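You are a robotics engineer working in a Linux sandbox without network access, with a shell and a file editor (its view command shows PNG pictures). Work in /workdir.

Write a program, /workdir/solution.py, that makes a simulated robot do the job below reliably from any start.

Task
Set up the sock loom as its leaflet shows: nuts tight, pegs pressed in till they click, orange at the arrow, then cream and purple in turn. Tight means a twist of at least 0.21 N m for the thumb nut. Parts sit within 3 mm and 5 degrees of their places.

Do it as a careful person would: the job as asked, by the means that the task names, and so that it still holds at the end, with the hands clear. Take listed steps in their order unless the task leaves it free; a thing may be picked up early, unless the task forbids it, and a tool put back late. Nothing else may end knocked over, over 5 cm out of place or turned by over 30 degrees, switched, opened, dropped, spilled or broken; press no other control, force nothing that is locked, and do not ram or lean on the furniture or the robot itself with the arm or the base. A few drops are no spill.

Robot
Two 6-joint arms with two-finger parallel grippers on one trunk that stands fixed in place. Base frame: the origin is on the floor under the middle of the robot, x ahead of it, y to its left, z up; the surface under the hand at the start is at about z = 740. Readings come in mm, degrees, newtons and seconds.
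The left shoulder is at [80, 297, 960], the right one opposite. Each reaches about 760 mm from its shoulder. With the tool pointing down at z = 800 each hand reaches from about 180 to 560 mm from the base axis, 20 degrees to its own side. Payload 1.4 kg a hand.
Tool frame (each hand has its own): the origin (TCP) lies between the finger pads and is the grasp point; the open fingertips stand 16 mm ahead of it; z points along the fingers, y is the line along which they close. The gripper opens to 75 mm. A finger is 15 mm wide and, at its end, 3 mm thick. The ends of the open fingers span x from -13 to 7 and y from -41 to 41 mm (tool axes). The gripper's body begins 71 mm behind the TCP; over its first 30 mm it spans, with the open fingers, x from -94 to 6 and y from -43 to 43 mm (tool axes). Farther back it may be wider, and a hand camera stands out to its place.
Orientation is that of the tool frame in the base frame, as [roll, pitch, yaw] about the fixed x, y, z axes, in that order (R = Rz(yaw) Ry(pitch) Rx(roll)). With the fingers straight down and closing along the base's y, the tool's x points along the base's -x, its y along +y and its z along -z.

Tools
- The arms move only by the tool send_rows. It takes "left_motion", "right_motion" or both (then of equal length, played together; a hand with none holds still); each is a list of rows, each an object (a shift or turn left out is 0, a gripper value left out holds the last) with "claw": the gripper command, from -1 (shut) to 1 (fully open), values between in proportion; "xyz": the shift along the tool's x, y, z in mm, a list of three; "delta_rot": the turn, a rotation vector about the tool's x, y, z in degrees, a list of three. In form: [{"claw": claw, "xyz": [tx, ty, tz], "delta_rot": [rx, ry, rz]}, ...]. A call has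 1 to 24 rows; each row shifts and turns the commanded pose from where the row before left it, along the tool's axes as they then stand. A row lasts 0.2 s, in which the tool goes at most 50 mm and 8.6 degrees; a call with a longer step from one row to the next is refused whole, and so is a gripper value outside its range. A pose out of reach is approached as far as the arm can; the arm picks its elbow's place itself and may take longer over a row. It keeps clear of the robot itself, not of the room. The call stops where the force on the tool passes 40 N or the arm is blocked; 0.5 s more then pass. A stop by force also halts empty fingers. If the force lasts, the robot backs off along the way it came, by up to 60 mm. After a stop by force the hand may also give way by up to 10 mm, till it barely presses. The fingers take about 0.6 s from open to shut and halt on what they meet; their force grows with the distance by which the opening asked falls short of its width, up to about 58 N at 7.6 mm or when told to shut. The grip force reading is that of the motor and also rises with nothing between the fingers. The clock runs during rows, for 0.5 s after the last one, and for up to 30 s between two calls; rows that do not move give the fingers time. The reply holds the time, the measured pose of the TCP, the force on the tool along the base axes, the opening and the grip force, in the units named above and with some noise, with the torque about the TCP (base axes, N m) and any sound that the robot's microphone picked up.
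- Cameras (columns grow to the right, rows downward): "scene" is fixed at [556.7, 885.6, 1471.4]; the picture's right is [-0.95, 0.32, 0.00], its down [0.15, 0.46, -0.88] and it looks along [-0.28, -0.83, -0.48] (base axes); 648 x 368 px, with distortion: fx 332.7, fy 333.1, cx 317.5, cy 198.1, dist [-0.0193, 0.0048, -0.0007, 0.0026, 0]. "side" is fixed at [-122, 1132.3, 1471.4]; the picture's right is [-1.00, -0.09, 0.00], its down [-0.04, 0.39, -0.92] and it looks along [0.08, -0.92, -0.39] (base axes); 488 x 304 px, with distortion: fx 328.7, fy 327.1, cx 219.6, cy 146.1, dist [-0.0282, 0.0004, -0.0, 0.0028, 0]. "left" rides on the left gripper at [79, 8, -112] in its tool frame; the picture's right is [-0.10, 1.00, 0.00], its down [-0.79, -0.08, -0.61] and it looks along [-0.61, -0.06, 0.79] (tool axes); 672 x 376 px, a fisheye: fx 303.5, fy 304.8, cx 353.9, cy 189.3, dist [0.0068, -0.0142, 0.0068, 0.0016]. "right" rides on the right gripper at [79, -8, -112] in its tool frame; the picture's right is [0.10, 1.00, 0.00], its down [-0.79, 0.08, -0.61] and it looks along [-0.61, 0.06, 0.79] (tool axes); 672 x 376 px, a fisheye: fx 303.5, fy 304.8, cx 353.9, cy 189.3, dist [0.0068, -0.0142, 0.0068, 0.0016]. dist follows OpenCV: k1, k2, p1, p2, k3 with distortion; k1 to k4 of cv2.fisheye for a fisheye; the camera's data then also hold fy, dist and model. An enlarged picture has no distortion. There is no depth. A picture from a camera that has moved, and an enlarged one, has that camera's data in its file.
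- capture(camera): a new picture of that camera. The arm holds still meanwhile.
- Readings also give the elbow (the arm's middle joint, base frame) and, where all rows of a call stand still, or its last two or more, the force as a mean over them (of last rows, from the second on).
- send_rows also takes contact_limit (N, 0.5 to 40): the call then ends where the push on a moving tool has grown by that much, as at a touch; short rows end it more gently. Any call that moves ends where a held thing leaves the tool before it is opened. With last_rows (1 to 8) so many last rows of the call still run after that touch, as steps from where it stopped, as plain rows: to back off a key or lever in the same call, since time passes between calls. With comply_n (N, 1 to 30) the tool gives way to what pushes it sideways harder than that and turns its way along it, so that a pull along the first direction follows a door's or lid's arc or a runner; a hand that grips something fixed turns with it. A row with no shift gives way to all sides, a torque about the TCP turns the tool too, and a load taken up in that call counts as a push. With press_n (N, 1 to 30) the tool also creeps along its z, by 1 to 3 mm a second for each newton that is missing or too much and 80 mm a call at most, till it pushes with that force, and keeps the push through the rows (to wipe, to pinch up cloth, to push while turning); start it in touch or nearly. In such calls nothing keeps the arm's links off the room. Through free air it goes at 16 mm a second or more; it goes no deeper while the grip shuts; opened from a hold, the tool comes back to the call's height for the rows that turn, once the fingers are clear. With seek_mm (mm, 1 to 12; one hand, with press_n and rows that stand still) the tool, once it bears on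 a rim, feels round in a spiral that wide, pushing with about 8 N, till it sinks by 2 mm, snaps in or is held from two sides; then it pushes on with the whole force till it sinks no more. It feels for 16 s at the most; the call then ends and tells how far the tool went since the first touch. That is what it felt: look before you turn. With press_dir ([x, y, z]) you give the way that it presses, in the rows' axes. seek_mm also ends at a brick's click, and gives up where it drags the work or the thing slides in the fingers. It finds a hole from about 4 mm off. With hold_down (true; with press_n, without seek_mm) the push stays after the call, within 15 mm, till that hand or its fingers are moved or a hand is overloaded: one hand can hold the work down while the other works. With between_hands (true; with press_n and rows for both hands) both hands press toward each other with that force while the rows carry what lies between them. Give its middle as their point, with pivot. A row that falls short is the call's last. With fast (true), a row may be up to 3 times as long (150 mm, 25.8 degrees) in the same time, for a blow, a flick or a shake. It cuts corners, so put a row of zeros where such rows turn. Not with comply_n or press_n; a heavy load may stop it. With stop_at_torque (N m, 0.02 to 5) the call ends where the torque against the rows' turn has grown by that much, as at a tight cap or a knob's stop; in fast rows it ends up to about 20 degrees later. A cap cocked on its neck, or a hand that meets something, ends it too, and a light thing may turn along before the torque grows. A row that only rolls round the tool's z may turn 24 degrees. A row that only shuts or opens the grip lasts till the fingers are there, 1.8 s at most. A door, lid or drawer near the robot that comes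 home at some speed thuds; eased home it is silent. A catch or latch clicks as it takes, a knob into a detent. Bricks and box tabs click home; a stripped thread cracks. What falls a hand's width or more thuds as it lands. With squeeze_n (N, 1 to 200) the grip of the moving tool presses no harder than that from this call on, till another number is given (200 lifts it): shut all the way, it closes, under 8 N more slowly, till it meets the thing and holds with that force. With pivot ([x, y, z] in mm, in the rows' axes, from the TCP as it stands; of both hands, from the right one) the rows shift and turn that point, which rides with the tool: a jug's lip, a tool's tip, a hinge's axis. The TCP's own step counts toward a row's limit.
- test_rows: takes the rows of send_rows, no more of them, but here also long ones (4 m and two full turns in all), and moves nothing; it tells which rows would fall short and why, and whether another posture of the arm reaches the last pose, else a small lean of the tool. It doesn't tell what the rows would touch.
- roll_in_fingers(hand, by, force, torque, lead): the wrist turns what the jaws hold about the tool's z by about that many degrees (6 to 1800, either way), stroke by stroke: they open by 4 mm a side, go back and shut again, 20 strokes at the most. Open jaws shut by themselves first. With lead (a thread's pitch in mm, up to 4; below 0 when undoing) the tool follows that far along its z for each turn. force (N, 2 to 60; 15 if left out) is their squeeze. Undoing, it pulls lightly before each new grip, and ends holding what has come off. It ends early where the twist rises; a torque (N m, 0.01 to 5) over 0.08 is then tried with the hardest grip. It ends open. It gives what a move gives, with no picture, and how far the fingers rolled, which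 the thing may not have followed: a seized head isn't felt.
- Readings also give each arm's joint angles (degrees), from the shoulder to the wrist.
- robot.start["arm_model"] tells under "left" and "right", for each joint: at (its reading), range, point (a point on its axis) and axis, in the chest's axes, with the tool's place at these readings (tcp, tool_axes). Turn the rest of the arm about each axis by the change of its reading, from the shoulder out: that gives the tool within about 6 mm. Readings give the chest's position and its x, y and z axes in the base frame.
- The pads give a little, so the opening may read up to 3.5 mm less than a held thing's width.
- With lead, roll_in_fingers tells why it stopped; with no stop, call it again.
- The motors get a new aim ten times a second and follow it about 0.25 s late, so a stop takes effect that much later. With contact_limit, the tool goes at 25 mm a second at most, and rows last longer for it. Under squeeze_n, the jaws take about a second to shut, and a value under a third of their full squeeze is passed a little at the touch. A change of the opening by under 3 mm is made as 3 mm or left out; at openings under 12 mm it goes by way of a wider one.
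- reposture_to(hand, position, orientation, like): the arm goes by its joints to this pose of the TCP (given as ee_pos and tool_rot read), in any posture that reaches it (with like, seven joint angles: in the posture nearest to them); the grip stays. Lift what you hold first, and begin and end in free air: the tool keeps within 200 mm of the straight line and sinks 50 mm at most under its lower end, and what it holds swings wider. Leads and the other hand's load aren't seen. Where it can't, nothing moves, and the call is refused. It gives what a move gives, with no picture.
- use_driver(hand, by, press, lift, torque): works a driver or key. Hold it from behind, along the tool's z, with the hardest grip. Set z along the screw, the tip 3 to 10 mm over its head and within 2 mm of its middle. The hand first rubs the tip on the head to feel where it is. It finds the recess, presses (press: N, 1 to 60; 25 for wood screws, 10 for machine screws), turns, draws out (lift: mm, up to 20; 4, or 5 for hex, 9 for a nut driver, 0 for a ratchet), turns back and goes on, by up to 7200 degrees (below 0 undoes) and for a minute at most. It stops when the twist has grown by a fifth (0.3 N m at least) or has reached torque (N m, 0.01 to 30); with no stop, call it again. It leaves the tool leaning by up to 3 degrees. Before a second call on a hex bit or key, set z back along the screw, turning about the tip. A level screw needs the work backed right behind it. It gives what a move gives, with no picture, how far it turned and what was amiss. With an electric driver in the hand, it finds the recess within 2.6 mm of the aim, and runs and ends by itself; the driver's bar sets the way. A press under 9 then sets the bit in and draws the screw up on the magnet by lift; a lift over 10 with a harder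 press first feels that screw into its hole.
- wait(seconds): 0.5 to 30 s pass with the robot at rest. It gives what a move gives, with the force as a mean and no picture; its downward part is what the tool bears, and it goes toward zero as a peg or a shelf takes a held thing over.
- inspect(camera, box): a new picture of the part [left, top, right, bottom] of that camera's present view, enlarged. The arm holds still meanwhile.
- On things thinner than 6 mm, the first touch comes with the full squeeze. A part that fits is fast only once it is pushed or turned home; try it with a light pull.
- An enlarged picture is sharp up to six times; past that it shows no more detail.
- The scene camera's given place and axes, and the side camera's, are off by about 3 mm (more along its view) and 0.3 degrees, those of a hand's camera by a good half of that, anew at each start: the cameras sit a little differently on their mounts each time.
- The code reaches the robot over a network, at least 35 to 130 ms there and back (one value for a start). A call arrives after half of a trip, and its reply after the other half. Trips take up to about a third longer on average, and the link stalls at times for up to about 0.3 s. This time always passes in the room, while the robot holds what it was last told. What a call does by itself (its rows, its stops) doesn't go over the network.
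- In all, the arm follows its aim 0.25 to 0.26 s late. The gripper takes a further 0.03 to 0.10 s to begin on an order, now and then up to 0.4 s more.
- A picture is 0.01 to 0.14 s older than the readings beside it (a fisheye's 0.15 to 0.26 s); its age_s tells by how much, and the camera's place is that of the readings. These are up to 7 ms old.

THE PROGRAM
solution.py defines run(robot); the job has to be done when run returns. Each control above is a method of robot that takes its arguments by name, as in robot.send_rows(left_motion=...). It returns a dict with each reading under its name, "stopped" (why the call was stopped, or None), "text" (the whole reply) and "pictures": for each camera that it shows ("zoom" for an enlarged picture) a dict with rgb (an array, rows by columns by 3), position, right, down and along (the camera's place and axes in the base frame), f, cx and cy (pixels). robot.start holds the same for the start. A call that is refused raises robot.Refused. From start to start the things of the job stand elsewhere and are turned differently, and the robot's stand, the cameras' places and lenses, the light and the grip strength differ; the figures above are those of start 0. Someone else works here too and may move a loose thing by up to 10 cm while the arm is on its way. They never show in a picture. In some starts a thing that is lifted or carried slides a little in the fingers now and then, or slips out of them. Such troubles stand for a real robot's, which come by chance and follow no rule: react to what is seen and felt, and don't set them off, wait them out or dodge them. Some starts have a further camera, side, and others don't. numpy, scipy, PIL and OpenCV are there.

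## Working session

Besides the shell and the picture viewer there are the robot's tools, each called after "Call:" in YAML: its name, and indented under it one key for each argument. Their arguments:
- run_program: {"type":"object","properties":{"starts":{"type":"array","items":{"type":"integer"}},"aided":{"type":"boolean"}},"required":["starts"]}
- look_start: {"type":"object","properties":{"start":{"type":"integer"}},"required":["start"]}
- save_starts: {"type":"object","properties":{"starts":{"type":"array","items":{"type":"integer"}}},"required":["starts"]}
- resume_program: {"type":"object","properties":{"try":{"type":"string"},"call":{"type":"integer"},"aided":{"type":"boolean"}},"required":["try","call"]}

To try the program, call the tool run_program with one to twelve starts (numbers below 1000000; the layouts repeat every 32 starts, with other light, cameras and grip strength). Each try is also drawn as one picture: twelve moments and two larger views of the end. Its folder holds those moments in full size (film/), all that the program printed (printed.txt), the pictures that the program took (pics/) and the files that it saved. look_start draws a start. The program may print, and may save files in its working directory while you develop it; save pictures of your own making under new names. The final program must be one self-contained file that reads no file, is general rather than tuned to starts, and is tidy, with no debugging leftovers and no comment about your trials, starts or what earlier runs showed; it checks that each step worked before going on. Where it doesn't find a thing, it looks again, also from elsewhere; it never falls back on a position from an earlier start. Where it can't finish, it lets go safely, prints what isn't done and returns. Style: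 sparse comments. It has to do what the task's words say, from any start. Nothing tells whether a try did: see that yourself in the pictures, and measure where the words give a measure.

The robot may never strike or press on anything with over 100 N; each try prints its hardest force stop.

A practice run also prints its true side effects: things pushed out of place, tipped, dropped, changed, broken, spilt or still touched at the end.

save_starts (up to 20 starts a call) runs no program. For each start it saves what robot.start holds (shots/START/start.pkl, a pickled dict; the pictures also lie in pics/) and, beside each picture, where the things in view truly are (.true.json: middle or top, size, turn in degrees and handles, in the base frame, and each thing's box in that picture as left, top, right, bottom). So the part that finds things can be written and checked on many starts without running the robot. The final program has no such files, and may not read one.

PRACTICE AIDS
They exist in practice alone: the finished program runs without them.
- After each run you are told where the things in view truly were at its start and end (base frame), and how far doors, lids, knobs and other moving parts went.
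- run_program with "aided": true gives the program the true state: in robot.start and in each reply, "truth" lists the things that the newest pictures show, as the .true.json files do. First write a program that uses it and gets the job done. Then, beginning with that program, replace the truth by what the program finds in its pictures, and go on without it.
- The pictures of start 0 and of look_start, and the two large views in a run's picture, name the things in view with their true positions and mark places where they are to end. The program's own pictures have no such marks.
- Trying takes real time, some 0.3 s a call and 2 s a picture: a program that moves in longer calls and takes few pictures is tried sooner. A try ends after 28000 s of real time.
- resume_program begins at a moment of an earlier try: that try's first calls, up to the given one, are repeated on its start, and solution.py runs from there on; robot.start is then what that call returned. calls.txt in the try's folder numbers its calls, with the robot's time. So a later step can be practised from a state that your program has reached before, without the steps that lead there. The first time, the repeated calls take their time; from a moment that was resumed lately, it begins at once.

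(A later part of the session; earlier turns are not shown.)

```bash
cd /workdir && cat src/a_kin.py src/b_world.py src/c_view.py
```

```text
"""Sets up the sock loom: two bridges, two thumb nuts, then sixteen pegs, in the leaflet's order.

Lengths are mm and angles degrees. The scene frame has the base's axes and its origin under the loom's middle.
"""
import contextlib
import itertools
from collections import namedtuple

import cv2
import numpy as np
from numpy.linalg import norm
from scipy.spatial.transform import Rotation

UP = np.array([0.0, 0.0, 1.0])
DOWN = np.diag([-1.0, 1.0, -1.0])


class Trouble(Exception):
    """A step did not work; the caller looks again and retries."""


def unit(v):
    return np.asarray(v, float) / norm(v, axis=-1, keepdims=True)


def expm(v):
    return Rotation.from_rotvec(v).as_matrix()


def logm(R):
    return Rotation.from_matrix(R).as_rotvec()


def rot(axis, degrees):
    a = np.radians(np.asarray(degrees, float))
    i = 'xyz'.index(axis)
    j, k = (i + 1) % 3, (i + 2) % 3
    R = np.zeros(a.shape + (3, 3))
    R[..., i, i] = 1
    R[..., j, j] = R[..., k, k] = np.cos(a)
    R[..., j, k], R[..., k, j] = -np.sin(a), np.sin(a)
    return R


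def apply(R, v):
    return (R @ np.asarray(v, float)[..., None])[..., 0]


def place(p, R, points):
    return p[..., None, :] + points @ np.swapaxes(R, -1, -2)


def grid(*axes):
    return [g.ravel() for g in np.meshgrid(*[np.asarray(a, float) for a in axes], indexing='ij')]


def heading(v):
    return np.degrees(np.arctan2(v[..., 1], v[..., 0]))


def tool(yaw=0.0, lean=0.0, side=0.0):
    """Fingers down; a lean swings them towards yaw and lowers the camera, side tilts the closing line."""
    return rot('z', yaw) @ rot('x', side) @ rot('y', -np.asarray(lean, float)) @ DOWN


# ---------------------------------------------------------------- kinematics

SIDE = {'left': 1.0, 'right': -1.0}
Q_LO = np.array([-148.0, -88, 20, -88, 2, -118])
Q_HI = np.array([173.0, 118, 175, 88, 178, 118])
TCP = np.array([44.0, 0, 166.3])


def foot(hand):
    return np.array([60.0, 300 * SIDE[hand], 960])


def chain(hand, q):
    s = SIDE[hand]
    R0 = rot('z', -s * q[..., 0])
    R1 = R0 @ rot('y', q[..., 1])
    R2 = R1 @ rot('y', q[..., 2] - 90)
    R3 = R2 @ rot('y', q[..., 3] - 90)
    R4 = R3 @ rot('x', s * (q[..., 4] - 90))
    R = R4 @ rot('z', s * q[..., 5]) @ DOWN
    shoulder = foot(hand) + R0 @ [20.0, 0, 0]
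    elbow = shoulder + R1 @ [0, 0, 264.0]
    wrist = elbow + R2 @ [245.0, 0, 60]
    cuff = wrist + R3 @ [0, 0, -74.0]
    axes = [-s * R0[..., 2], R0[..., 1], R0[..., 1], R0[..., 1], s * R3[..., 0], s * R4[..., 2]]
    return cuff + R @ TCP, R, [foot(hand), shoulder, elbow, wrist, cuff, cuff], axes, (R1, R2, R3)


def fk(hand, q):
    return chain(hand, q)[:2]


def ik(hand, p, R):
    s = SIDE[hand]
    w = p - R @ TCP - foot(hand)
    yaw = heading(w)
    L = rot('z', -yaw) @ R @ DOWN
    pitch = np.arctan2(L[..., 0, 2], L[..., 2, 2])
    tilt = np.degrees(-np.arcsin(np.clip(L[..., 1, 2], -1, 1)))
    roll = np.degrees(np.arctan2(L[..., 1, 0], L[..., 1, 1]))
    x = np.hypot(w[..., 0], w[..., 1]) - 20 + 74 * np.sin(pitch)
    z = w[..., 2] + 74 * np.cos(pitch)
    upper, fore, d = 264.0, np.hypot(245, 60), np.hypot(x, z)
    bend = np.arccos(np.clip((d * d - upper ** 2 - fore ** 2) / (2 * upper * fore), -1, 1))
    q1 = np.degrees(np.arctan2(x, z) - np.arctan2(fore * np.sin(bend), upper + fore * np.cos(bend)))
    q2 = np.degrees(bend + np.arctan2(60, 245))
    return np.stack([-s * yaw, q1, q2, np.degrees(pitch) - q1 - q2 + 180, 90 + s * tilt, s * roll], -1)


def gravity(hand, q):
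    _, R, (_, shoulder, elbow, wrist, cuff, _), axes, _ = chain(hand, q)
    masses = [(1.2, (shoulder + elbow) / 2, 1), (1.0, (elbow + wrist) / 2, 2), (0.4, (wrist + cuff) / 2, 3),
              (0.9, cuff + R @ [10, 0, 50.0], 5)]
    torque = np.zeros(np.shape(q))
    for j, at in enumerate((shoulder, elbow, wrist, cuff, cuff), 1):
        arm = sum(0.0098 * mass * (centre - at) for mass, centre, last in masses if last >= j)
        torque[..., j] = arm[..., 0] * axes[j][..., 1] - arm[..., 1] * axes[j][..., 0]
    return torque


# The read pose is off the true one by joint errors (offset, sine, cosine, sag) and small link errors.
Q_MID = np.array([15.0, 35, 85, 50, 90, 0])
LOOM_GUESS = np.array([490.0, -140, 0])
ERROR_SD = np.r_[2.5, 1.5, 1.0, 0.01, 2.5, 2.5, 1.5, 0.4, 3.0, 2.5, 1.5, 0.5, 3.0, 2.0, 1.5, 1.2, 2.5, 1.0, 1.5, 2.0,
                 3.0, 0.3, 0.3, 2.0, 120, 120, 5, [0.7] * 3, [1.5] * 3, [0.3] * 3, [2.0] * 9]
ORIGIN, AT_TOOL = slice(24, 27), slice(30, 33)
BOARD_DRIFT = np.r_[np.zeros(24), 0.35, 0.35, 0, 0, 0, 0.03, np.zeros(15)]


def true_pose(hand, q, errors):
    a = np.radians(q - Q_MID)
    terms = np.stack([np.ones_like(a), np.sin(a), np.cos(a) - 1, gravity(hand, q)], -1)
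    shape = errors.shape[:-1]
    shift, lean, at_tool, twist, *at_links = np.moveaxis(errors[..., 24:].reshape(shape + (7, 3)), -2, 0)
    p, R, _, _, links = chain(hand, q + (terms * errors[..., :24].reshape(shape + (6, 4))).sum(-1))
    p = p + apply(R, at_tool) + sum(apply(L, d) for L, d in zip(links, at_links))
    lean = expm(np.radians(lean))
    return apply(lean, p - foot(hand)) + foot(hand) + shift - LOOM_GUESS, lean @ R @ expm(np.radians(twist))


# ---------------------------------------------------------------- the kit and the hand

TABLE_Z, MAT_Z, PLATE_Z, RACK_Z, RAIL_Z, STUD_Z = 740.0, 751.0, 759.0, 763.0, 771.0, 785.0


def mirrored(x0, x1, y0, y1, top):
    return [(x0, x1, y0, y1, top), (x0, x1, -y1, -y0, top)]


MAT = (-198.7, 138.9, -409, 409, MAT_Z)
RACKS = mirrored(-165.4, 113.4, 255, 340, RACK_Z)
RAILS = [(-50, -22, -140, 140, RAIL_Z), (22, 50, -140, 140, RAIL_Z)]
PLATES = mirrored(-50, 50, 140, 205, PLATE_Z) + mirrored(-22, 22, 107, 140, PLATE_Z)
BRACKETS = mirrored(-58, -30, 186, 213, PLATE_Z) + mirrored(30, 58, 186, 213, PLATE_Z)
GROUND = np.array([(-240, 500, -900, 450, TABLE_Z), MAT] + RACKS + RAILS + PLATES + BRACKETS, float)
YARN_BOX = np.array([(172, 500, -445, -130, 820)], float)
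TRUNK = np.array([(-100, 160, -420, 420, 850)], float)  # the robot's plate, in the base frame
STUDS = np.array([(0, 173, STUD_Z), (0, -173, STUD_Z)])
RAIL_HOLES = np.array([(x, y, RAIL_Z) for x in (-33, 33) for y in range(90, -91, -30)])
RACK_HOLES = np.array([(x + 68 * k, s * y, RACK_Z) for s in (1, -1) for x, y in ((-145, 275), (-111, 320)) for k in range(4)])
HOLES = np.vstack([RAIL_HOLES, RACK_HOLES])


def lathe(*profile):
    t = np.radians(np.arange(0, 360, 15))
    return np.vstack([np.c_[r * np.cos(t), r * np.sin(t), np.full(len(t), z)] for z, r in profile])


def block(x0, x1, y0, y1, top, bottom):
    return np.stack(grid((x0, x1), (y0, y1), (bottom, top)), -1)


# Convex pieces. A peg's origin is its head's middle, with z towards the head; a bridge's is the top of its stud hole,
# with x towards its peg hole; a nut's is the middle of its top.
PEG_TIP, PEG_COLLAR, HEAD, HOLE_SPAN = -45.8, -35.8, 6.5, 54.0
SHAPES = {
    'peg': [lathe((PEG_TIP, 3), (-44.6, 4.05), (PEG_COLLAR, 4.05)), lathe((PEG_COLLAR, 7.5), (-33.3, 7.5), (-31.3, 5.85)),
            lathe((-31.3, 5.85), (-6.3, 5.5)), lathe((-6.3, 5.5), (-3.8, HEAD), (3.7, HEAD), (5.6, 4.2), (6.2, 0.3))],
    'bridge': [block(-26, 66, -21.5, 21.5, 0, -12)],
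    'nut': [lathe((-10, 13.85), (0, 13.85)), lathe((-15, 7), (-10, 7))]}


def beads(start, end, radius, count):
    return np.c_[np.linspace(start, end, count), np.full(count, radius)]


BEADS = {
    'peg': np.vstack([beads((0, 0, 0), (0, 0, -34), 7.2, 2), beads((0, 0, -7), (0, 0, -27), 5.8, 5), beads((0, 0, -42), 0, 4, 1)]),
    'bridge': np.vstack([beads((-20, y, -6), (60, y, -6), 6.5, 11) for y in (-15, 0, 15)]),
    'nut': np.c_[lathe((-7.5, 7))[::3], np.full(8, 7.5)]}


class Thing:
    def __init__(self, kind, colour, p, R, score=1.0, seen=1.0, refused=()):
        self.kind, self.colour, self.p, self.R = kind, colour, np.array(p, float), R
        self.score, self.seen, self.refused = score, seen, refused
        self.fixed, self.trust = False, 1

    def moved(self, p, R):
        return Thing(self.kind, self.colour, p, R, self.score, self.seen, self.refused)

    def swung(self, degrees):
        return self.moved(self.p, rot('y', degrees) @ self.R)

    def carried(self, p, R):
        return self.moved(p + R @ self.p, R @ self.R)

    def within(self, p, R):
        return self.moved(R.T @ (self.p - p), R.T @ self.R)

    def standing(self):
        return self.kind == 'peg' and self.R[2, 2] > 0.8

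    def doubtful(self):
        return self.trust < 2 and not self.standing()

    def at(self, *local):
        return self.p + self.R @ local

    def middle(self):
        return self.at(*{'peg': (0, 0, -19.8), 'bridge': (20, 0, -6), 'nut': (0, 0, -7)}[self.kind])

    def foot(self):
        return self.at(0, 0, {'peg': PEG_TIP, 'bridge': -12, 'nut': -15}[self.kind])

    def beads(self):
        return np.c_[place(self.p, self.R, BEADS[self.kind][:, :3]), BEADS[self.kind][:, 3]]


def floor_at(P):
    x, y = P[..., :1], P[..., 1:2]
    over = (x >= GROUND[:, 0]) & (x <= GROUND[:, 1]) & (y >= GROUND[:, 2]) & (y <= GROUND[:, 3])
    return np.where(over, GROUND[:, 4], TABLE_Z).max(-1)


def on_table(P, inset):
    return (P[..., 0] > -240 + inset) & (P[..., 0] < 230 - inset) & (P[..., 1] > -520 + inset) & (P[..., 1] < 450 - inset)


def over_loom(P, margin=0):
    return np.all(np.abs(P[..., :2]) < np.array([50, 205]) + margin, -1)


def rim(x0, x1, y0, y1, top):
    """Points along the free edges of a box's top, each with its outward normal."""
    corners = np.array([(x0, y0, top), (x1, y0, top), (x1, y1, top), (x0, y1, top)])
    for a, b in zip(corners, np.roll(corners, -1, 0)):
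        out = np.cross(unit(b - a), UP)
        yield from (np.r_[P, out] for P in np.linspace(a, b, int(norm(b - a) / 8) + 2)[1:-1] if floor_at(P + 3 * out) < top)


EDGES = np.array([edge for box in RACKS + RAILS + PLATES[:2] + [MAT] for edge in rim(*box)])


def box_gap(P, boxes):
    x, y, z = P[..., :1], P[..., 1:2], P[..., 2:]
    d = [np.maximum(boxes[:, 0] - x, x - boxes[:, 1]), np.maximum(boxes[:, 2] - y, y - boxes[:, 3]), z - boxes[:, 4]]
    outside = np.sqrt(sum(np.maximum(v, 0) ** 2 for v in d))
    return (outside + np.minimum(np.maximum(np.maximum(d[0], d[1]), d[2]), 0)).min(-1)


def bead_gap(P, things, studs=STUDS):
    spheres = np.vstack([np.zeros((0, 4))] + [beads(s - 3 * UP, s - 19 * UP, 3.5, 5) for s in studs] + [t.beads() for t in things])
    gap = np.full(P.shape[:-1], 40.0)
    low = P[..., 2] < spheres[:, 2].max(initial=0) + 47
    if low.any():
        Q = P[low]
        near = spheres[np.all((spheres[:, :2] > Q[:, :2].min(0) - 47) & (spheres[:, :2] < Q[:, :2].max(0) + 47), 1)]
        squares = (Q ** 2).sum(1)[:, None] - 2 * Q @ near[:, :3].T + (near[:, :3] ** 2).sum(1)
        gap[low] = (np.sqrt(np.abs(squares)) - near[:, 3]).min(1, initial=40.0)
    return gap


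def finger(heights):
    """Corners of the finger's cross-sections, with y measured outwards from its pad."""
    z = np.asarray(heights, float)
    back = np.interp(z, (-60, -51, -46, -33, 0, 16), (-97, -97, -75, -50, -20, -7))
    thick = np.interp(z, (-50, -12, 0, 16), (22, 7, 4.7, 2.5))
    return np.vstack([np.c_[6 + (back - 6) * a, thick * b, z] for a in (0, 0.5, 1) for b in (0, 1)])


FINGER = np.vstack([finger((16, 11, 5, -2, -10, -21, -33, -46, -55)), finger((-16, -27, -40, -48.5))[16:]])
HOUSING = np.vstack([block(-97, 6, -45, 45, -58, -100), block(-45, 6, -20, 20, -62, -100), block(73, 99, -20, 20, -100, -127),
                     np.stack(grid((-97, -80), range(-33, 34, 11), [-62]), -1)])

FINGER_OUTLINE = np.array([(6.3, 7.2, -13.7), (6.3, 5, -1.7), (6.3, 2.3, 14.3), (6.3, 0, 14.3), (-6.9, 0, 14.3), (-19.6, 0, -1.7)])


def hand_points(opening):
    sides = np.repeat([1, -1, 0], [len(FINGER), len(FINGER), len(HOUSING)])
    return np.vstack([FINGER, FINGER * [1, -1, 1], HOUSING]) + np.multiply.outer(opening, np.outer(sides, [0, 0.5, 0]))


def camera_mount(hand):
    s = SIDE[hand]
    axes = np.array([[-0.0975 * s, 0.9952, 0], [-0.7867, -0.077 * s, -0.6126], [-0.6097, -0.0597 * s, 0.7903]])
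    return np.array([79.05, 7.77 * s, -112.4]), expm(logm(axes.T))


# ---------------------------------------------------------------- pictures

MAT_HUE = np.array([-0.1, 0.05])
CONTRAST = np.array([[0.33, 1.5, 0.6], [0.33, 0, -1.2], [0.33, -1.5, 0.6]], np.float32)


def sample(image, uv):
    flat = np.asarray(uv, np.float32).reshape(-1, 2)
    padded = np.pad(flat, ((0, -len(flat) % 512 + 512), (0, 0))).reshape(-1, 512, 2)
    out = cv2.remap(image, padded, None, cv2.INTER_LINEAR, borderMode=cv2.BORDER_REPLICATE)
    return out.reshape((-1,) + image.shape[2:])[:len(flat)].reshape(np.shape(uv)[:-1] + image.shape[2:])


def ramp(value, zero, one):
    return np.clip((value - zero) / (one - zero), 0, 1)


class View:
    def __init__(self, picture, mount, opening):
        self.rgb = cv2.GaussianBlur(picture['rgb'].astype(np.float32), (0, 0), 0.8)
        self.f, self.centre = picture['f'], np.array([picture['cx'], picture['cy']])
        self.pos, self.axes = mount
        free = np.zeros(self.rgb.shape[:2], np.uint8)
        free[3:-3, 3:-3] = 1
        pieces = [(finger(z) + [0, opening / 2, 0]) * [1, s, 1] for z in ((16, 0, -12), (-12, -33, -60)) for s in (1, -1)]
        for piece in pieces + [block(-97, 8, -62, 62, -60, -100)]:
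            cv2.fillConvexPoly(free, cv2.convexHull(self.project(piece).astype(np.int32)), 0)
        self.free = cv2.erode(free, np.ones((int(self.f / 45) | 1,) * 2, np.uint8)).astype(np.float32)

    def balance(self, tint):
        """Takes the camera's colour cast from the mat, if enough of it shows, and returns it."""
        logs = np.log(self.rgb + 8)
        hue = logs[..., ::2] - logs[..., 1:2] - MAT_HUE
        P = np.stack(grid(range(-195, 135, 8), range(-400, 400, 8), [MAT_Z]), -1)
        seen = sample(hue, self.project(P[self.sees(P) & (floor_at(P) == MAT_Z)]))
        seen = seen[(np.abs(seen).max(1, initial=0) < 0.2) & (seen[:, 0] - seen[:, 1] < 0.17)]
        tint = np.median(seen, 0) if len(seen) > 100 else tint
        red, blue = np.moveaxis((hue - tint + MAT_HUE).astype(np.float32), -1, 0)
        warm, glare = red - blue, 0.25 * ramp(self.rgb[..., 0], 225, 250)
        self.like = {
            'purple': ramp(red + blue, 0.1, 0.45) * ramp(blue, 0, 0.12), 'orange': ramp(red + glare, 0.4, 0.6) * ramp(blue, -0.3, -0.5),
            'cream': ramp(warm, -0.08, 0.03) * ramp(warm, 0.5, 0.35) * ramp(red + blue, 0.1, 0),
            'brass': np.maximum(ramp(blue, -0.5, -0.8) * ramp(red, 0.55, 0.4), ramp(self.rgb[..., :2].min(2), 225, 245)),
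            'brown': ramp(red, 0.02, 0.12) * ramp(red + blue, -0.1, -0.03) * ramp(blue, 0.15, 0.03) * ramp(red, 0.7, 0.55)}
        return tint

    def slopes(self):
        return np.hypot(*np.gradient(np.log(self.rgb + 14).mean(2)))

    def scale(self, P):
        return self.f / max((P - self.pos) @ self.axes[:, 2], 30.0)

    def project(self, P):
        X = (P - self.pos) @ self.axes
        return X[..., :2] / np.maximum(X[..., 2:], 1.0) * self.f + self.centre

    def sees(self, P):
        return sample(self.free, self.project(P)) > 0.99

    def on_plane(self, uv, z):
        d = (np.asarray(uv, float) - self.centre) / self.f
        ray = np.concatenate([d, np.ones(d.shape[:-1] + (1,))], -1) @ self.axes.T
        return self.pos + ray * ((z - self.pos[2]) / np.minimum(ray[..., 2:], -1e-3))


def pixel_jacobian(f, pos, axes, P, pivot):
    """Pixels of P, and how they move as P shifts and turns about pivot."""
    X = (P - pos) @ axes
    depth = np.maximum(X[:, 2], 30.0)
    uv = X[:, :2] / depth[:, None]
    D = np.zeros((len(P), 2, 3))
    D[:, 0, 0] = D[:, 1, 1] = 1
    D[:, :, 2] = -uv
    D = D * (f / depth)[:, None, None] @ axes.T
    return uv * f, np.concatenate([D, np.cross((P - pivot)[:, None], D)], 2)


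def dark_spots(view):
    red = view.rgb[..., 0]
    size = int(np.clip(15 * view.f / max(view.pos[2] - RAIL_Z, 90), 15, 121)) | 1
    ground = cv2.morphologyEx(red, cv2.MORPH_CLOSE, np.ones((size, size), np.uint8))
    t = np.radians(np.arange(0, 360, 15))
    spots = []
    for level in (0.62, 0.75):
        for contour in cv2.findContours((red < level * ground).astype(np.uint8), cv2.RETR_LIST, cv2.CHAIN_APPROX_NONE)[0]:
            area = cv2.contourArea(contour)
            if not 15 < area < size * size or len(contour) < 8:
                continue
            (x, y), (a, b), turn = cv2.fitEllipse(contour)
            known = any(np.hypot(x - s[0], y - s[1]) < a / 2 for s in spots)
            if known or abs(area / (np.pi * a * b / 4 + 1e-9) - 1) > 0.08 or a < 0.33 * b:
                continue
            pad = 3 + 0.08 * a
            ring = np.c_[(a / 2 + pad) * np.cos(t), (b / 2 + pad) * np.sin(t)] @ rot('z', turn)[:2, :2].T + [x, y]
            rim = sample(view.rgb, ring)
            inside = ring.min() > 0 and np.all(ring.max(0) < np.array(red.shape[::-1]) - 1)
            if inside and np.all(rim[:, 0] > 0.93 * rim[:, 2]) and rim[:, 0].min() > 0.55 * np.median(rim[:, 0]):
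                spots.append((x, y, b))
    return np.array(spots).reshape(-1, 3)


def hole_misfit(view, seen, holes):
    """How the holes' pixels move with the camera, and how far off they are, both in units of their noise."""
    uv, J = pixel_jacobian(view.f, view.pos, view.axes, holes, view.pos)
    return -J.reshape(-1, 6) / 0.3, (seen - view.centre - uv).ravel() / 0.3


def edge_misfit(view, cov, reach):
    """The same for the top edges of the bright wood and the dark mat, where they are foreseen well enough."""
    P, out = EDGES[:, :3], EDGES[:, 3:]
    sight = unit(view.pos - P)
    useful = view.sees(P) & (sight[:, 2] > 0.45) & ((P[:, 2] > MAT_Z) | ((sight * out).sum(1) < -0.05))
    P, out = P[useful], out[useful]
    uv, J = pixel_jacobian(view.f, view.pos, view.axes, P, view.pos)
    normals = unit(apply(J[..., :3], np.cross(UP, out)))[:, ::-1] * [1, -1]
    scale = (normals * apply(J[..., :3], out)).sum(1)
    J = -np.einsum('ij,ijk->ik', normals, J) / scale[:, None]
    t = np.arange(-reach - 0.4, reach + 0.41, 0.1)
    light = sample(view.rgb[..., 0], view.project(P[:, None] + t[:, None] * out[:, None])) + 14
    drop = (light[:, :-8] - light[:, 8:]) / light.max(1, keepdims=True) * np.where(P[:, 2:] > MAT_Z, 1, -1)
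    k = drop.argmax(1)
    good = (drop.max(1) > 0.05 * np.abs(scale).clip(1, 3)) & (k > 0) & (k < drop.shape[1] - 1) & ((J @ cov * J).sum(1) < 2.5 ** 2)
    noise = np.hypot(0.5, 0.8 / scale)
    return (J / noise[:, None])[good], (t[k + 4] / noise)[good]


def match_holes(view, cov, spots):
    """Pairs dark spots with the kit's holes, growing each guess as far as one camera pose explains it."""
    info = np.linalg.inv(cov)

    def predict(d, P):
        pos = view.pos + d[:3]
        uv, J = pixel_jacobian(view.f, pos, expm(d[3:]) @ view.axes, P, pos)
        return uv + view.centre, -J

    def fit(pairs, d, steps):
        seen, holes = np.array(pairs).T
        for _ in range(steps):
            uv, J = predict(d, HOLES[holes])
            J, r = J.reshape(-1, 6) / 0.3, (spots[seen, :2] - uv).ravel() / 0.3
            post = np.linalg.inv(info + J.T @ J)
            step = post @ (J.T @ r - info @ d)
            step /= max(1.0, norm(step[3:]) / 0.2)
            d = d + step
        return d, post, np.sum((r - J @ step) ** 2) + d @ info @ d

    def distances(d, post):
        uv, J = predict(d, HOLES)
        S = J @ post @ J.transpose(0, 2, 1)
        S = S + np.eye(2) * (0.6 + 0.05 * np.sqrt(S[:, 0, 0] + S[:, 1, 1]))[:, None, None] ** 2
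        r = spots[:, None, :2] - uv
        m = np.einsum('ijk,jkl,ijl->ij', r, np.linalg.inv(S), r)
        m[:, (HOLES - view.pos - d[:3]) @ view.axes[:, 2] < 40] = np.inf
        return m, np.log(np.linalg.det(S))

    first = distances(np.zeros(6), cov)[0]
    guesses = []
    for i in np.argsort(1e3 * (first.min(1) > 16) - spots[:, 2])[::max(1, len(spots) // 5)]:
        for j in np.nonzero(first[i] < 16)[0]:
            if any((i, j) in pairs for _, pairs in guesses):
                continue
            pairs, d = [(i, j)], np.zeros(6)
            while True:
                d, post, misfit = fit(pairs, d, 3 if len(pairs) < 3 else 1)
                m, spread = distances(d, post)
                m[[a for a, _ in pairs]] = m[:, [b for _, b in pairs]] = np.inf
                if misfit > 60 + 8 * len(pairs) or m.min() > 14:
                    break
                pairs.append(np.unravel_index(np.where(m <= 14, m + spread, np.inf).argmin(), m.shape))
            d, post, misfit = fit(pairs, d, 3)
            guesses.append((9 * len(pairs) - misfit / 2 + np.linalg.slogdet(post @ info)[1] / 2, pairs))
    guesses.sort(key=lambda g: -g[0])
    if not guesses or any(score > guesses[0][0] - 5 and not set(pairs) & set(guesses[0][1]) for score, pairs in guesses[1:]):
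        return 0.0, []
    return guesses[0]
```

```bash
cd /workdir && cat src/d_find.py
```

```text
# ---------------------------------------------------------------- finding things

PEG_COLOURS = ('orange', 'purple', 'cream')
LEAST = {'orange': 0.42, 'purple': 0.42, 'cream': 0.6, 'brass': 0.55, 'brown': 0.5}


class Backdrop:
    """The yarn box, and the leaflet, which leans back from where the table's warm colour ends."""

    def __init__(self):
        self.feet, self.foot, self.slant = np.zeros((0, 2)), 155.0, 0.0

    def note(self, view):
        P = np.stack(np.meshgrid(np.arange(143, 226), np.arange(-10, 311, 20), TABLE_Z), -1)[:, :, 0]
        rgb = sample(view.rgb, view.project(P)) + 8
        warm = np.log(rgb[..., 0] / rgb[..., 2])
        shown = np.minimum.accumulate(view.sees(P) & (unit(view.pos - P)[..., 2] > 0.7), 1)
        fades = (warm[:, :-6] - warm[:, 6:] > 0.15) & shown[:, 6:]
        self.feet = np.vstack([self.feet, P[np.arange(len(P)), fades.argmax(1) + 4][fades.any(1), :2]])
        if len(self.feet) > 10:
            slants = np.linspace(-0.1, 0.1, 21)
            feet = self.feet[:, 0] - np.outer(slants, self.feet[:, 1])
            middle = np.median(feet, 1)
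            k = np.minimum(np.abs(feet - middle[:, None]), 5).sum(1).argmin()
            self.foot, self.slant = middle[k], slants[k]

    def gap(self, P):
        x, y, z = np.moveaxis(P, -1, 0)
        leaflet = 0.91 * (self.foot + self.slant * y - x) + 0.41 * (z - TABLE_Z)
        return np.minimum(box_gap(P, YARN_BOX), np.maximum(leaflet, -120 - y))


def outline(view, pieces, step):
    """Points along the silhouette of convex pieces, and their outward normals in the picture."""
    hulls = []
    for P in pieces:
        uv = view.project(P)
        order = cv2.convexHull(uv.astype(np.float32), returnPoints=False)[:, 0]
        side = np.roll(uv[order], -1, 0) - uv[order]
        length = norm(side, axis=1) + 1e-9
        hulls.append((P[order], uv[order], side[:, ::-1] * [1, -1] / length[:, None], length))
    points, normals = [], []
    for P, _, out, length in hulls:
        ends = np.cumsum(length)
        along = np.arange(step / 2, min(ends[-1], 4000), step)
        k = np.searchsorted(ends, along)
        Q = P[k] + (np.roll(P, -1, 0) - P)[k] * (1 - (ends[k] - along) / length[k])[:, None]
        beside = view.project(Q) + 1.5 * out[k]
        bare = np.all([(beside @ n.T - (uv * n).sum(1)).max(1) > 0 for _, uv, n, _ in hulls], 0)
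        points.append(Q[bare])
        normals.append(out[k][bare])
    return np.vstack(points), np.vstack(normals)


def find_edges(view, P, normals, reach, colour):
    """Along each normal: the offset of the likeliest edge of something of this colour, its strength and its sidedness."""
    t = np.arange(-int(reach) - 3, int(reach) + 4)
    uv = view.project(P)[:, None] + normals[:, None] * t[:, None]
    S, like = sample(view.rgb, uv) + 14, sample(view.like[colour], uv)
    slope = norm((S[:, 2:] - S[:, :-2]) / S.mean(1, keepdims=True) @ CONTRAST, axis=2)
    before, here, after = slope[:, 1:-3], slope[:, 2:-2], slope[:, 3:-1]
    inside, outside = like[:, :-6], like[:, 6:]
    merit = here / (here + 0.1) * (here >= before) * (here > after) * (0.3 + inside) * (1.3 - 0.8 * outside)
    pick = np.arange(len(P)), (merit * np.exp(-0.5 * (t[3:-3] / reach) ** 2)).argmax(1)
    bulge = np.maximum(2 * here[pick] - before[pick] - after[pick], 1e-6)
    offset = t[3:-3][pick[1]] + np.clip(0.5 * (after[pick] - before[pick]) / bulge, -0.5, 0.5)
    return offset, ramp(here[pick], 0.015, 0.08) * (merit[pick] > 0), (inside - outside)[pick]


def trace(view, thing, shifts, turns, reaches):
    """Moves the thing's silhouette onto the picture's edges; the score is the share of it that finds them."""
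    scale = view.scale(thing.middle())
    spread = np.zeros((6, 6))
    spread[:3, :3], spread[3:, 3:] = shifts, np.radians(turns)
    found, x = thing.moved(thing.p, thing.R), np.zeros(6)
    found.score = 0.0
    for reach in reaches:
        P, normals = outline(view, [place(found.p, found.R, s) for s in SHAPES[thing.kind]], max(1.5, 1.2 * scale))
        seen = view.sees(P)
        found.seen = seen.mean() if len(P) else 0.0
        if found.seen < 0.4:
            return found
        P, normals, reach = P[seen], normals[seen], max(2.0, reach * scale)
        offset, strength, _ = find_edges(view, P, normals, reach, thing.colour)
        J = np.einsum('ij,ijk->ik', normals, pixel_jacobian(view.f, view.pos, view.axes, P, found.p)[1]) @ spread
        step, noise = np.zeros(6), max(0.7, 0.3 * scale)
        for width in (reach, reach / 2, reach / 3, reach / 4):
            weight = strength / (1 + ((offset - J @ step) / max(width, noise)) ** 2) ** 2 / (1.5 * noise) ** 2
            step = np.linalg.solve(J.T * weight @ J + np.eye(6), J.T * weight @ offset - x)
        x = x + step
        found.p, found.R = thing.p + (spread @ x)[:3], expm((spread @ x)[3:]) @ thing.R
    found.score = np.mean(strength * np.exp(-0.5 * ((offset - J @ step) / noise) ** 2))
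    return found


def coloured(view, thing):
    core = thing.beads()[:, :3]
    core = core[view.sees(core)]
    return ramp(sample(view.like[thing.colour], view.project(core)).mean(), 0.15, 0.6) if len(core) else 0.0


def fit(view, thing, shift_sd, turn_sd, reaches=(5, 3, 2, 1.2, 0.8)):
    found = trace(view, thing, np.diag(shift_sd), np.diag(turn_sd), reaches)
    found.score *= coloured(view, found)
    return found


def peg_frame(towards_ball):
    z = unit(towards_ball)
    x = unit(np.cross([0.36, 0.48, 0.8], z))
    return np.array([x, np.cross(z, x), z]).T


def on_floor(view, uv, height):
    for z in (RAIL_Z, RACK_Z, PLATE_Z, MAT_Z, TABLE_Z):
        P = view.on_plane(uv, z + height)
        if floor_at(P) >= z:
            break
    return P


def bars(view, backdrop):
    """Middles, directions and colours of peg-sized bars in the picture, as seen from above."""
    corners = view.on_plane(np.argwhere(view.free[::24, ::24])[:, ::-1] * 24, MAT_Z + 7)[:, :2]
    low = np.clip(np.maximum(corners.min(0), view.pos[:2] - 300), (-260, -500), (100, 400))
    high = np.maximum(np.minimum(np.minimum(corners.max(0), view.pos[:2] + 300), (235, 470)), low + 60)
    X, Y = np.meshgrid(np.arange(low[0], high[0]), np.arange(low[1], high[1]))
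    P = np.stack([X, Y, np.full(X.shape, MAT_Z + 7)], -1)
    uv = view.project(P)
    below = view.on_plane(uv, TABLE_Z + 7)
    over_table = on_table(below, -4) & (backdrop.gap(below) > -5)
    valid = (view.sees(P) & over_table & (unit(view.pos - P)[..., 2] > 0.6)).astype(np.float32)
    image = np.log(sample(view.rgb, uv) + 14) @ CONTRAST
    gx, gy = (cv2.Sobel(image, -1, a, 1 - a, scale=0.25) for a in (1, 0))
    xx, xy, yy = (gx * gx).sum(2), (gx * gy).sum(2), (gy * gy).sum(2)
    likes = [sample(view.like[c], uv) * valid for c in PEG_COLOURS]
    U, V = np.meshgrid(np.arange(-32, 33), np.arange(-32, 33))
    angles, best, which = np.radians(np.arange(0, 180, 9)), np.zeros(X.shape, np.float32), np.zeros(X.shape + (2,), int)
    for turn, a in enumerate(angles):
        c, s = float(np.cos(a)), float(np.sin(a))
        along, across = U * c + V * s, V * c - U * s

        def mean(values, mask):
            return cv2.filter2D(values, -1, mask.astype(np.float32) / mask.sum(), borderType=cv2.BORDER_CONSTANT)

        def edges(i, j):
            slope = np.sqrt(np.abs(xx * i * i + 2 * xy * i * j + yy * j * j)) - 0.5 * np.sqrt(np.abs(xx * j * j - 2 * xy * i * j + yy * i * i))
            return cv2.dilate(slope.clip(0) / (slope.clip(0) + 0.06) * valid, np.ones((3, 3), np.uint8))

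        flank, end = edges(-s, c), edges(c, s)
        flanks = np.minimum(*[mean(flank, (np.abs(along) < 20) & (np.abs(across - d) < 0.8)) for d in (6, -6)])
        ends = np.minimum(*[mean(end, (np.abs(along - d) < 1.5) & (np.abs(across) < 3)) for d in (26, -26)])
        for colour, like in enumerate(likes):
            score = (flanks + 0.5 * ends) * mean(like, (np.abs(along) < 24) & (np.abs(across) < 3.5))
            which[score > best] = turn, colour
            best = np.maximum(best, score)
    peaks = np.argwhere((best > 0.4) & (best == cv2.dilate(best, np.ones((11, 11), np.uint8))))
    for i, j in sorted(peaks, key=lambda peak: -best[tuple(peak)])[:22]:
        a, colour = which[i, j]
        yield P[i, j], np.array([np.cos(angles[a]), np.sin(angles[a]), 0]), PEG_COLOURS[colour]


def lying_peg(view, middle, way, colour):
    head, collar = on_floor(view, view.project(middle + 19 * way), HEAD), on_floor(view, view.project(middle - 15 * way), 7.5)
    return fit(view, Thing('peg', colour, head, peg_frame(head - collar)), (4, 4, 0.4), (1.5, 1.5, 10))


def ground_gap(thing):
    spheres = thing.beads()
    return (box_gap(spheres[:, :3], GROUND) - spheres[:, 3] + 0.4).min()


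def tilted(view, level):
    """The thing as found lying level, unless it fits clearly better when propped up on something."""
    if not 0.7 * LEAST[level.colour] < level.score < 0.85:
        return level
    free = level
    for _ in range(1 + (ground_gap(level) < -6)):
        free = fit(view, free, (5, 5, 4), (14, 14, 8), (5, 3, 2, 1.2, 0.8))
        free.p = free.p - (view.pos - free.middle()) / (view.pos - free.middle())[2] * ground_gap(free)
    free = fit(view, free, (2, 2, 0.5), (6, 6, 4), (2, 1.2, 0.8))
    lead = 0.08 if ground_gap(level) > -6 else -0.1
    return free if free.score > level.score + lead and norm(logm(free.R @ level.R.T)[:2]) < 0.6 else level


def peg_in(hole, colour, score=1.0):
    return Thing('peg', colour, hole - PEG_COLLAR * UP, np.eye(3), score)


def standing_peg(view, hole):
    core = view.project(peg_in(hole, None).beads()[:7, :3])
    colour = next((c for c in PEG_COLOURS[:2] if sample(view.like[c], core).mean() > 0.5), 'cream')
    return peg_in(hole, colour, max(0.01, fit(view, peg_in(hole, colour), (0.8, 0.8, 1), (1, 1, 1), (2.5, 1.5, 1, 0.8)).score))


def blobs(view, colour, width, z):
    size = int(width * view.f / max(view.pos[2] - z, 100)) | 1
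    mask = cv2.morphologyEx(((view.like[colour] > 0.5) * view.free).astype(np.uint8), cv2.MORPH_OPEN, np.ones((size, size), np.uint8))
    for contour in cv2.findContours(mask, cv2.RETR_EXTERNAL, cv2.CHAIN_APPROX_NONE)[0]:
        (x, y), (a, b), turn = cv2.minAreaRect(view.on_plane(contour[:, 0], z)[:, :2].astype(np.float32))
        if on_table(np.array([x, y]), 0):
            yield np.array([x, y, z]), max(a, b), min(a, b), turn + 90 * (b > a)


def lying_nut(view, middle):
    return fit(view, Thing('nut', 'brass', on_floor(view, view.project(middle), 10) + 5 * UP, np.eye(3)), (5, 5, 0.4), (1, 1, 1))


def lying_bridge(view, middle, turn):
    guess = Thing('bridge', 'brown', on_floor(view, view.project(middle), 6) + rot('z', turn) @ [-20, 0, 6], rot('z', turn))
    found = tilted(view, fit(view, guess, (6, 6, 0.4), (1, 1, 8), (9, 6, 4, 2, 1.2, 0.8)))
    ways = [found, found.moved(found.at(40, 0, 0), found.R @ rot('z', 180))]
    return min(ways, key=lambda t: hole_shade(view, t.p, t.R, 3.8) + hole_shade(view, t.at(HOLE_SPAN, 0, 0), t.R, 4.2))


def lying_thing(view, kind, colour, middle, way):
    if kind == 'bridge':
        return lying_bridge(view, middle, heading(way))
    if kind == 'nut':
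        return tilted(view, lying_nut(view, middle))
    return max((tilted(view, lying_peg(view, middle, s * way, colour)) for s in (1, -1)), key=lambda t: t.score)


def hole_shade(view, p, R, radius):
    """Brightness within a would-be hole against that round it."""
    inner, outer = (sample(view.rgb, view.project(place(p, R, lathe((0, r))))).mean() + 5 for r in (0.55 * radius, radius + 2.5))
    return inner / outer


def overlap(a, b):
    A, B = a.beads(), b.beads()
    return (A[:, None, 3] + B[:, 3] - norm(A[:, None, :3] - B[:, :3], axis=2)).max()


def hidden(view, P, things, margin):
    """Which points lie in line with these things in this view."""
    spheres = np.vstack([np.zeros((0, 4))] + [t.beads() for t in things])
    off = norm(np.cross(unit(P[:, None] - view.pos), spheres[:, :3] - view.pos), axis=2)
    return np.any(off < spheres[:, 3] + margin, 1)


def alike(a, b):
    return a.colour == b.colour and norm(a.p - b.p) < 8


def lying_things(view, known, backdrop):
    guesses = [(t.kind, t.colour, t.middle(), t.R[:, 2 if t.kind == 'peg' else 0]) for t in known]
    guesses += [('peg', colour, middle, way) for middle, way, colour in bars(view, backdrop)]
    for middle, length, width, _ in blobs(view, 'brass', 4, MAT_Z + 8):
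        if 14 < width and length < 75:
            guesses.append(('nut', 'brass', middle, UP))
    for middle, length, width, turn in blobs(view, 'brown', 12, MAT_Z + 8):
        if 25 < width < 75 and 60 < length < 125:
            guesses.append(('bridge', 'brown', middle, rot('z', turn)[:, 0]))
    kept = []
    for thing in sorted((lying_thing(view, *guess) for guess in guesses), key=lambda t: -t.score * (1 + t.seen)):
        if any(t.colour == thing.colour and norm(t.middle() - thing.middle()) < 7 for t in known):
            credible = thing.score > LEAST[thing.colour] - 0.1 and thing.seen > 0.6
        else:
            credible = thing.score > LEAST[thing.colour] and thing.seen > 0.9
        possible = on_table(thing.middle(), 3) and backdrop.gap(thing.middle()) > 2
        if credible and possible and unit(view.pos - thing.middle())[2] > 0.55 and all(overlap(thing, other) < 5 for other in kept):
            kept.append(thing)
    return kept
```

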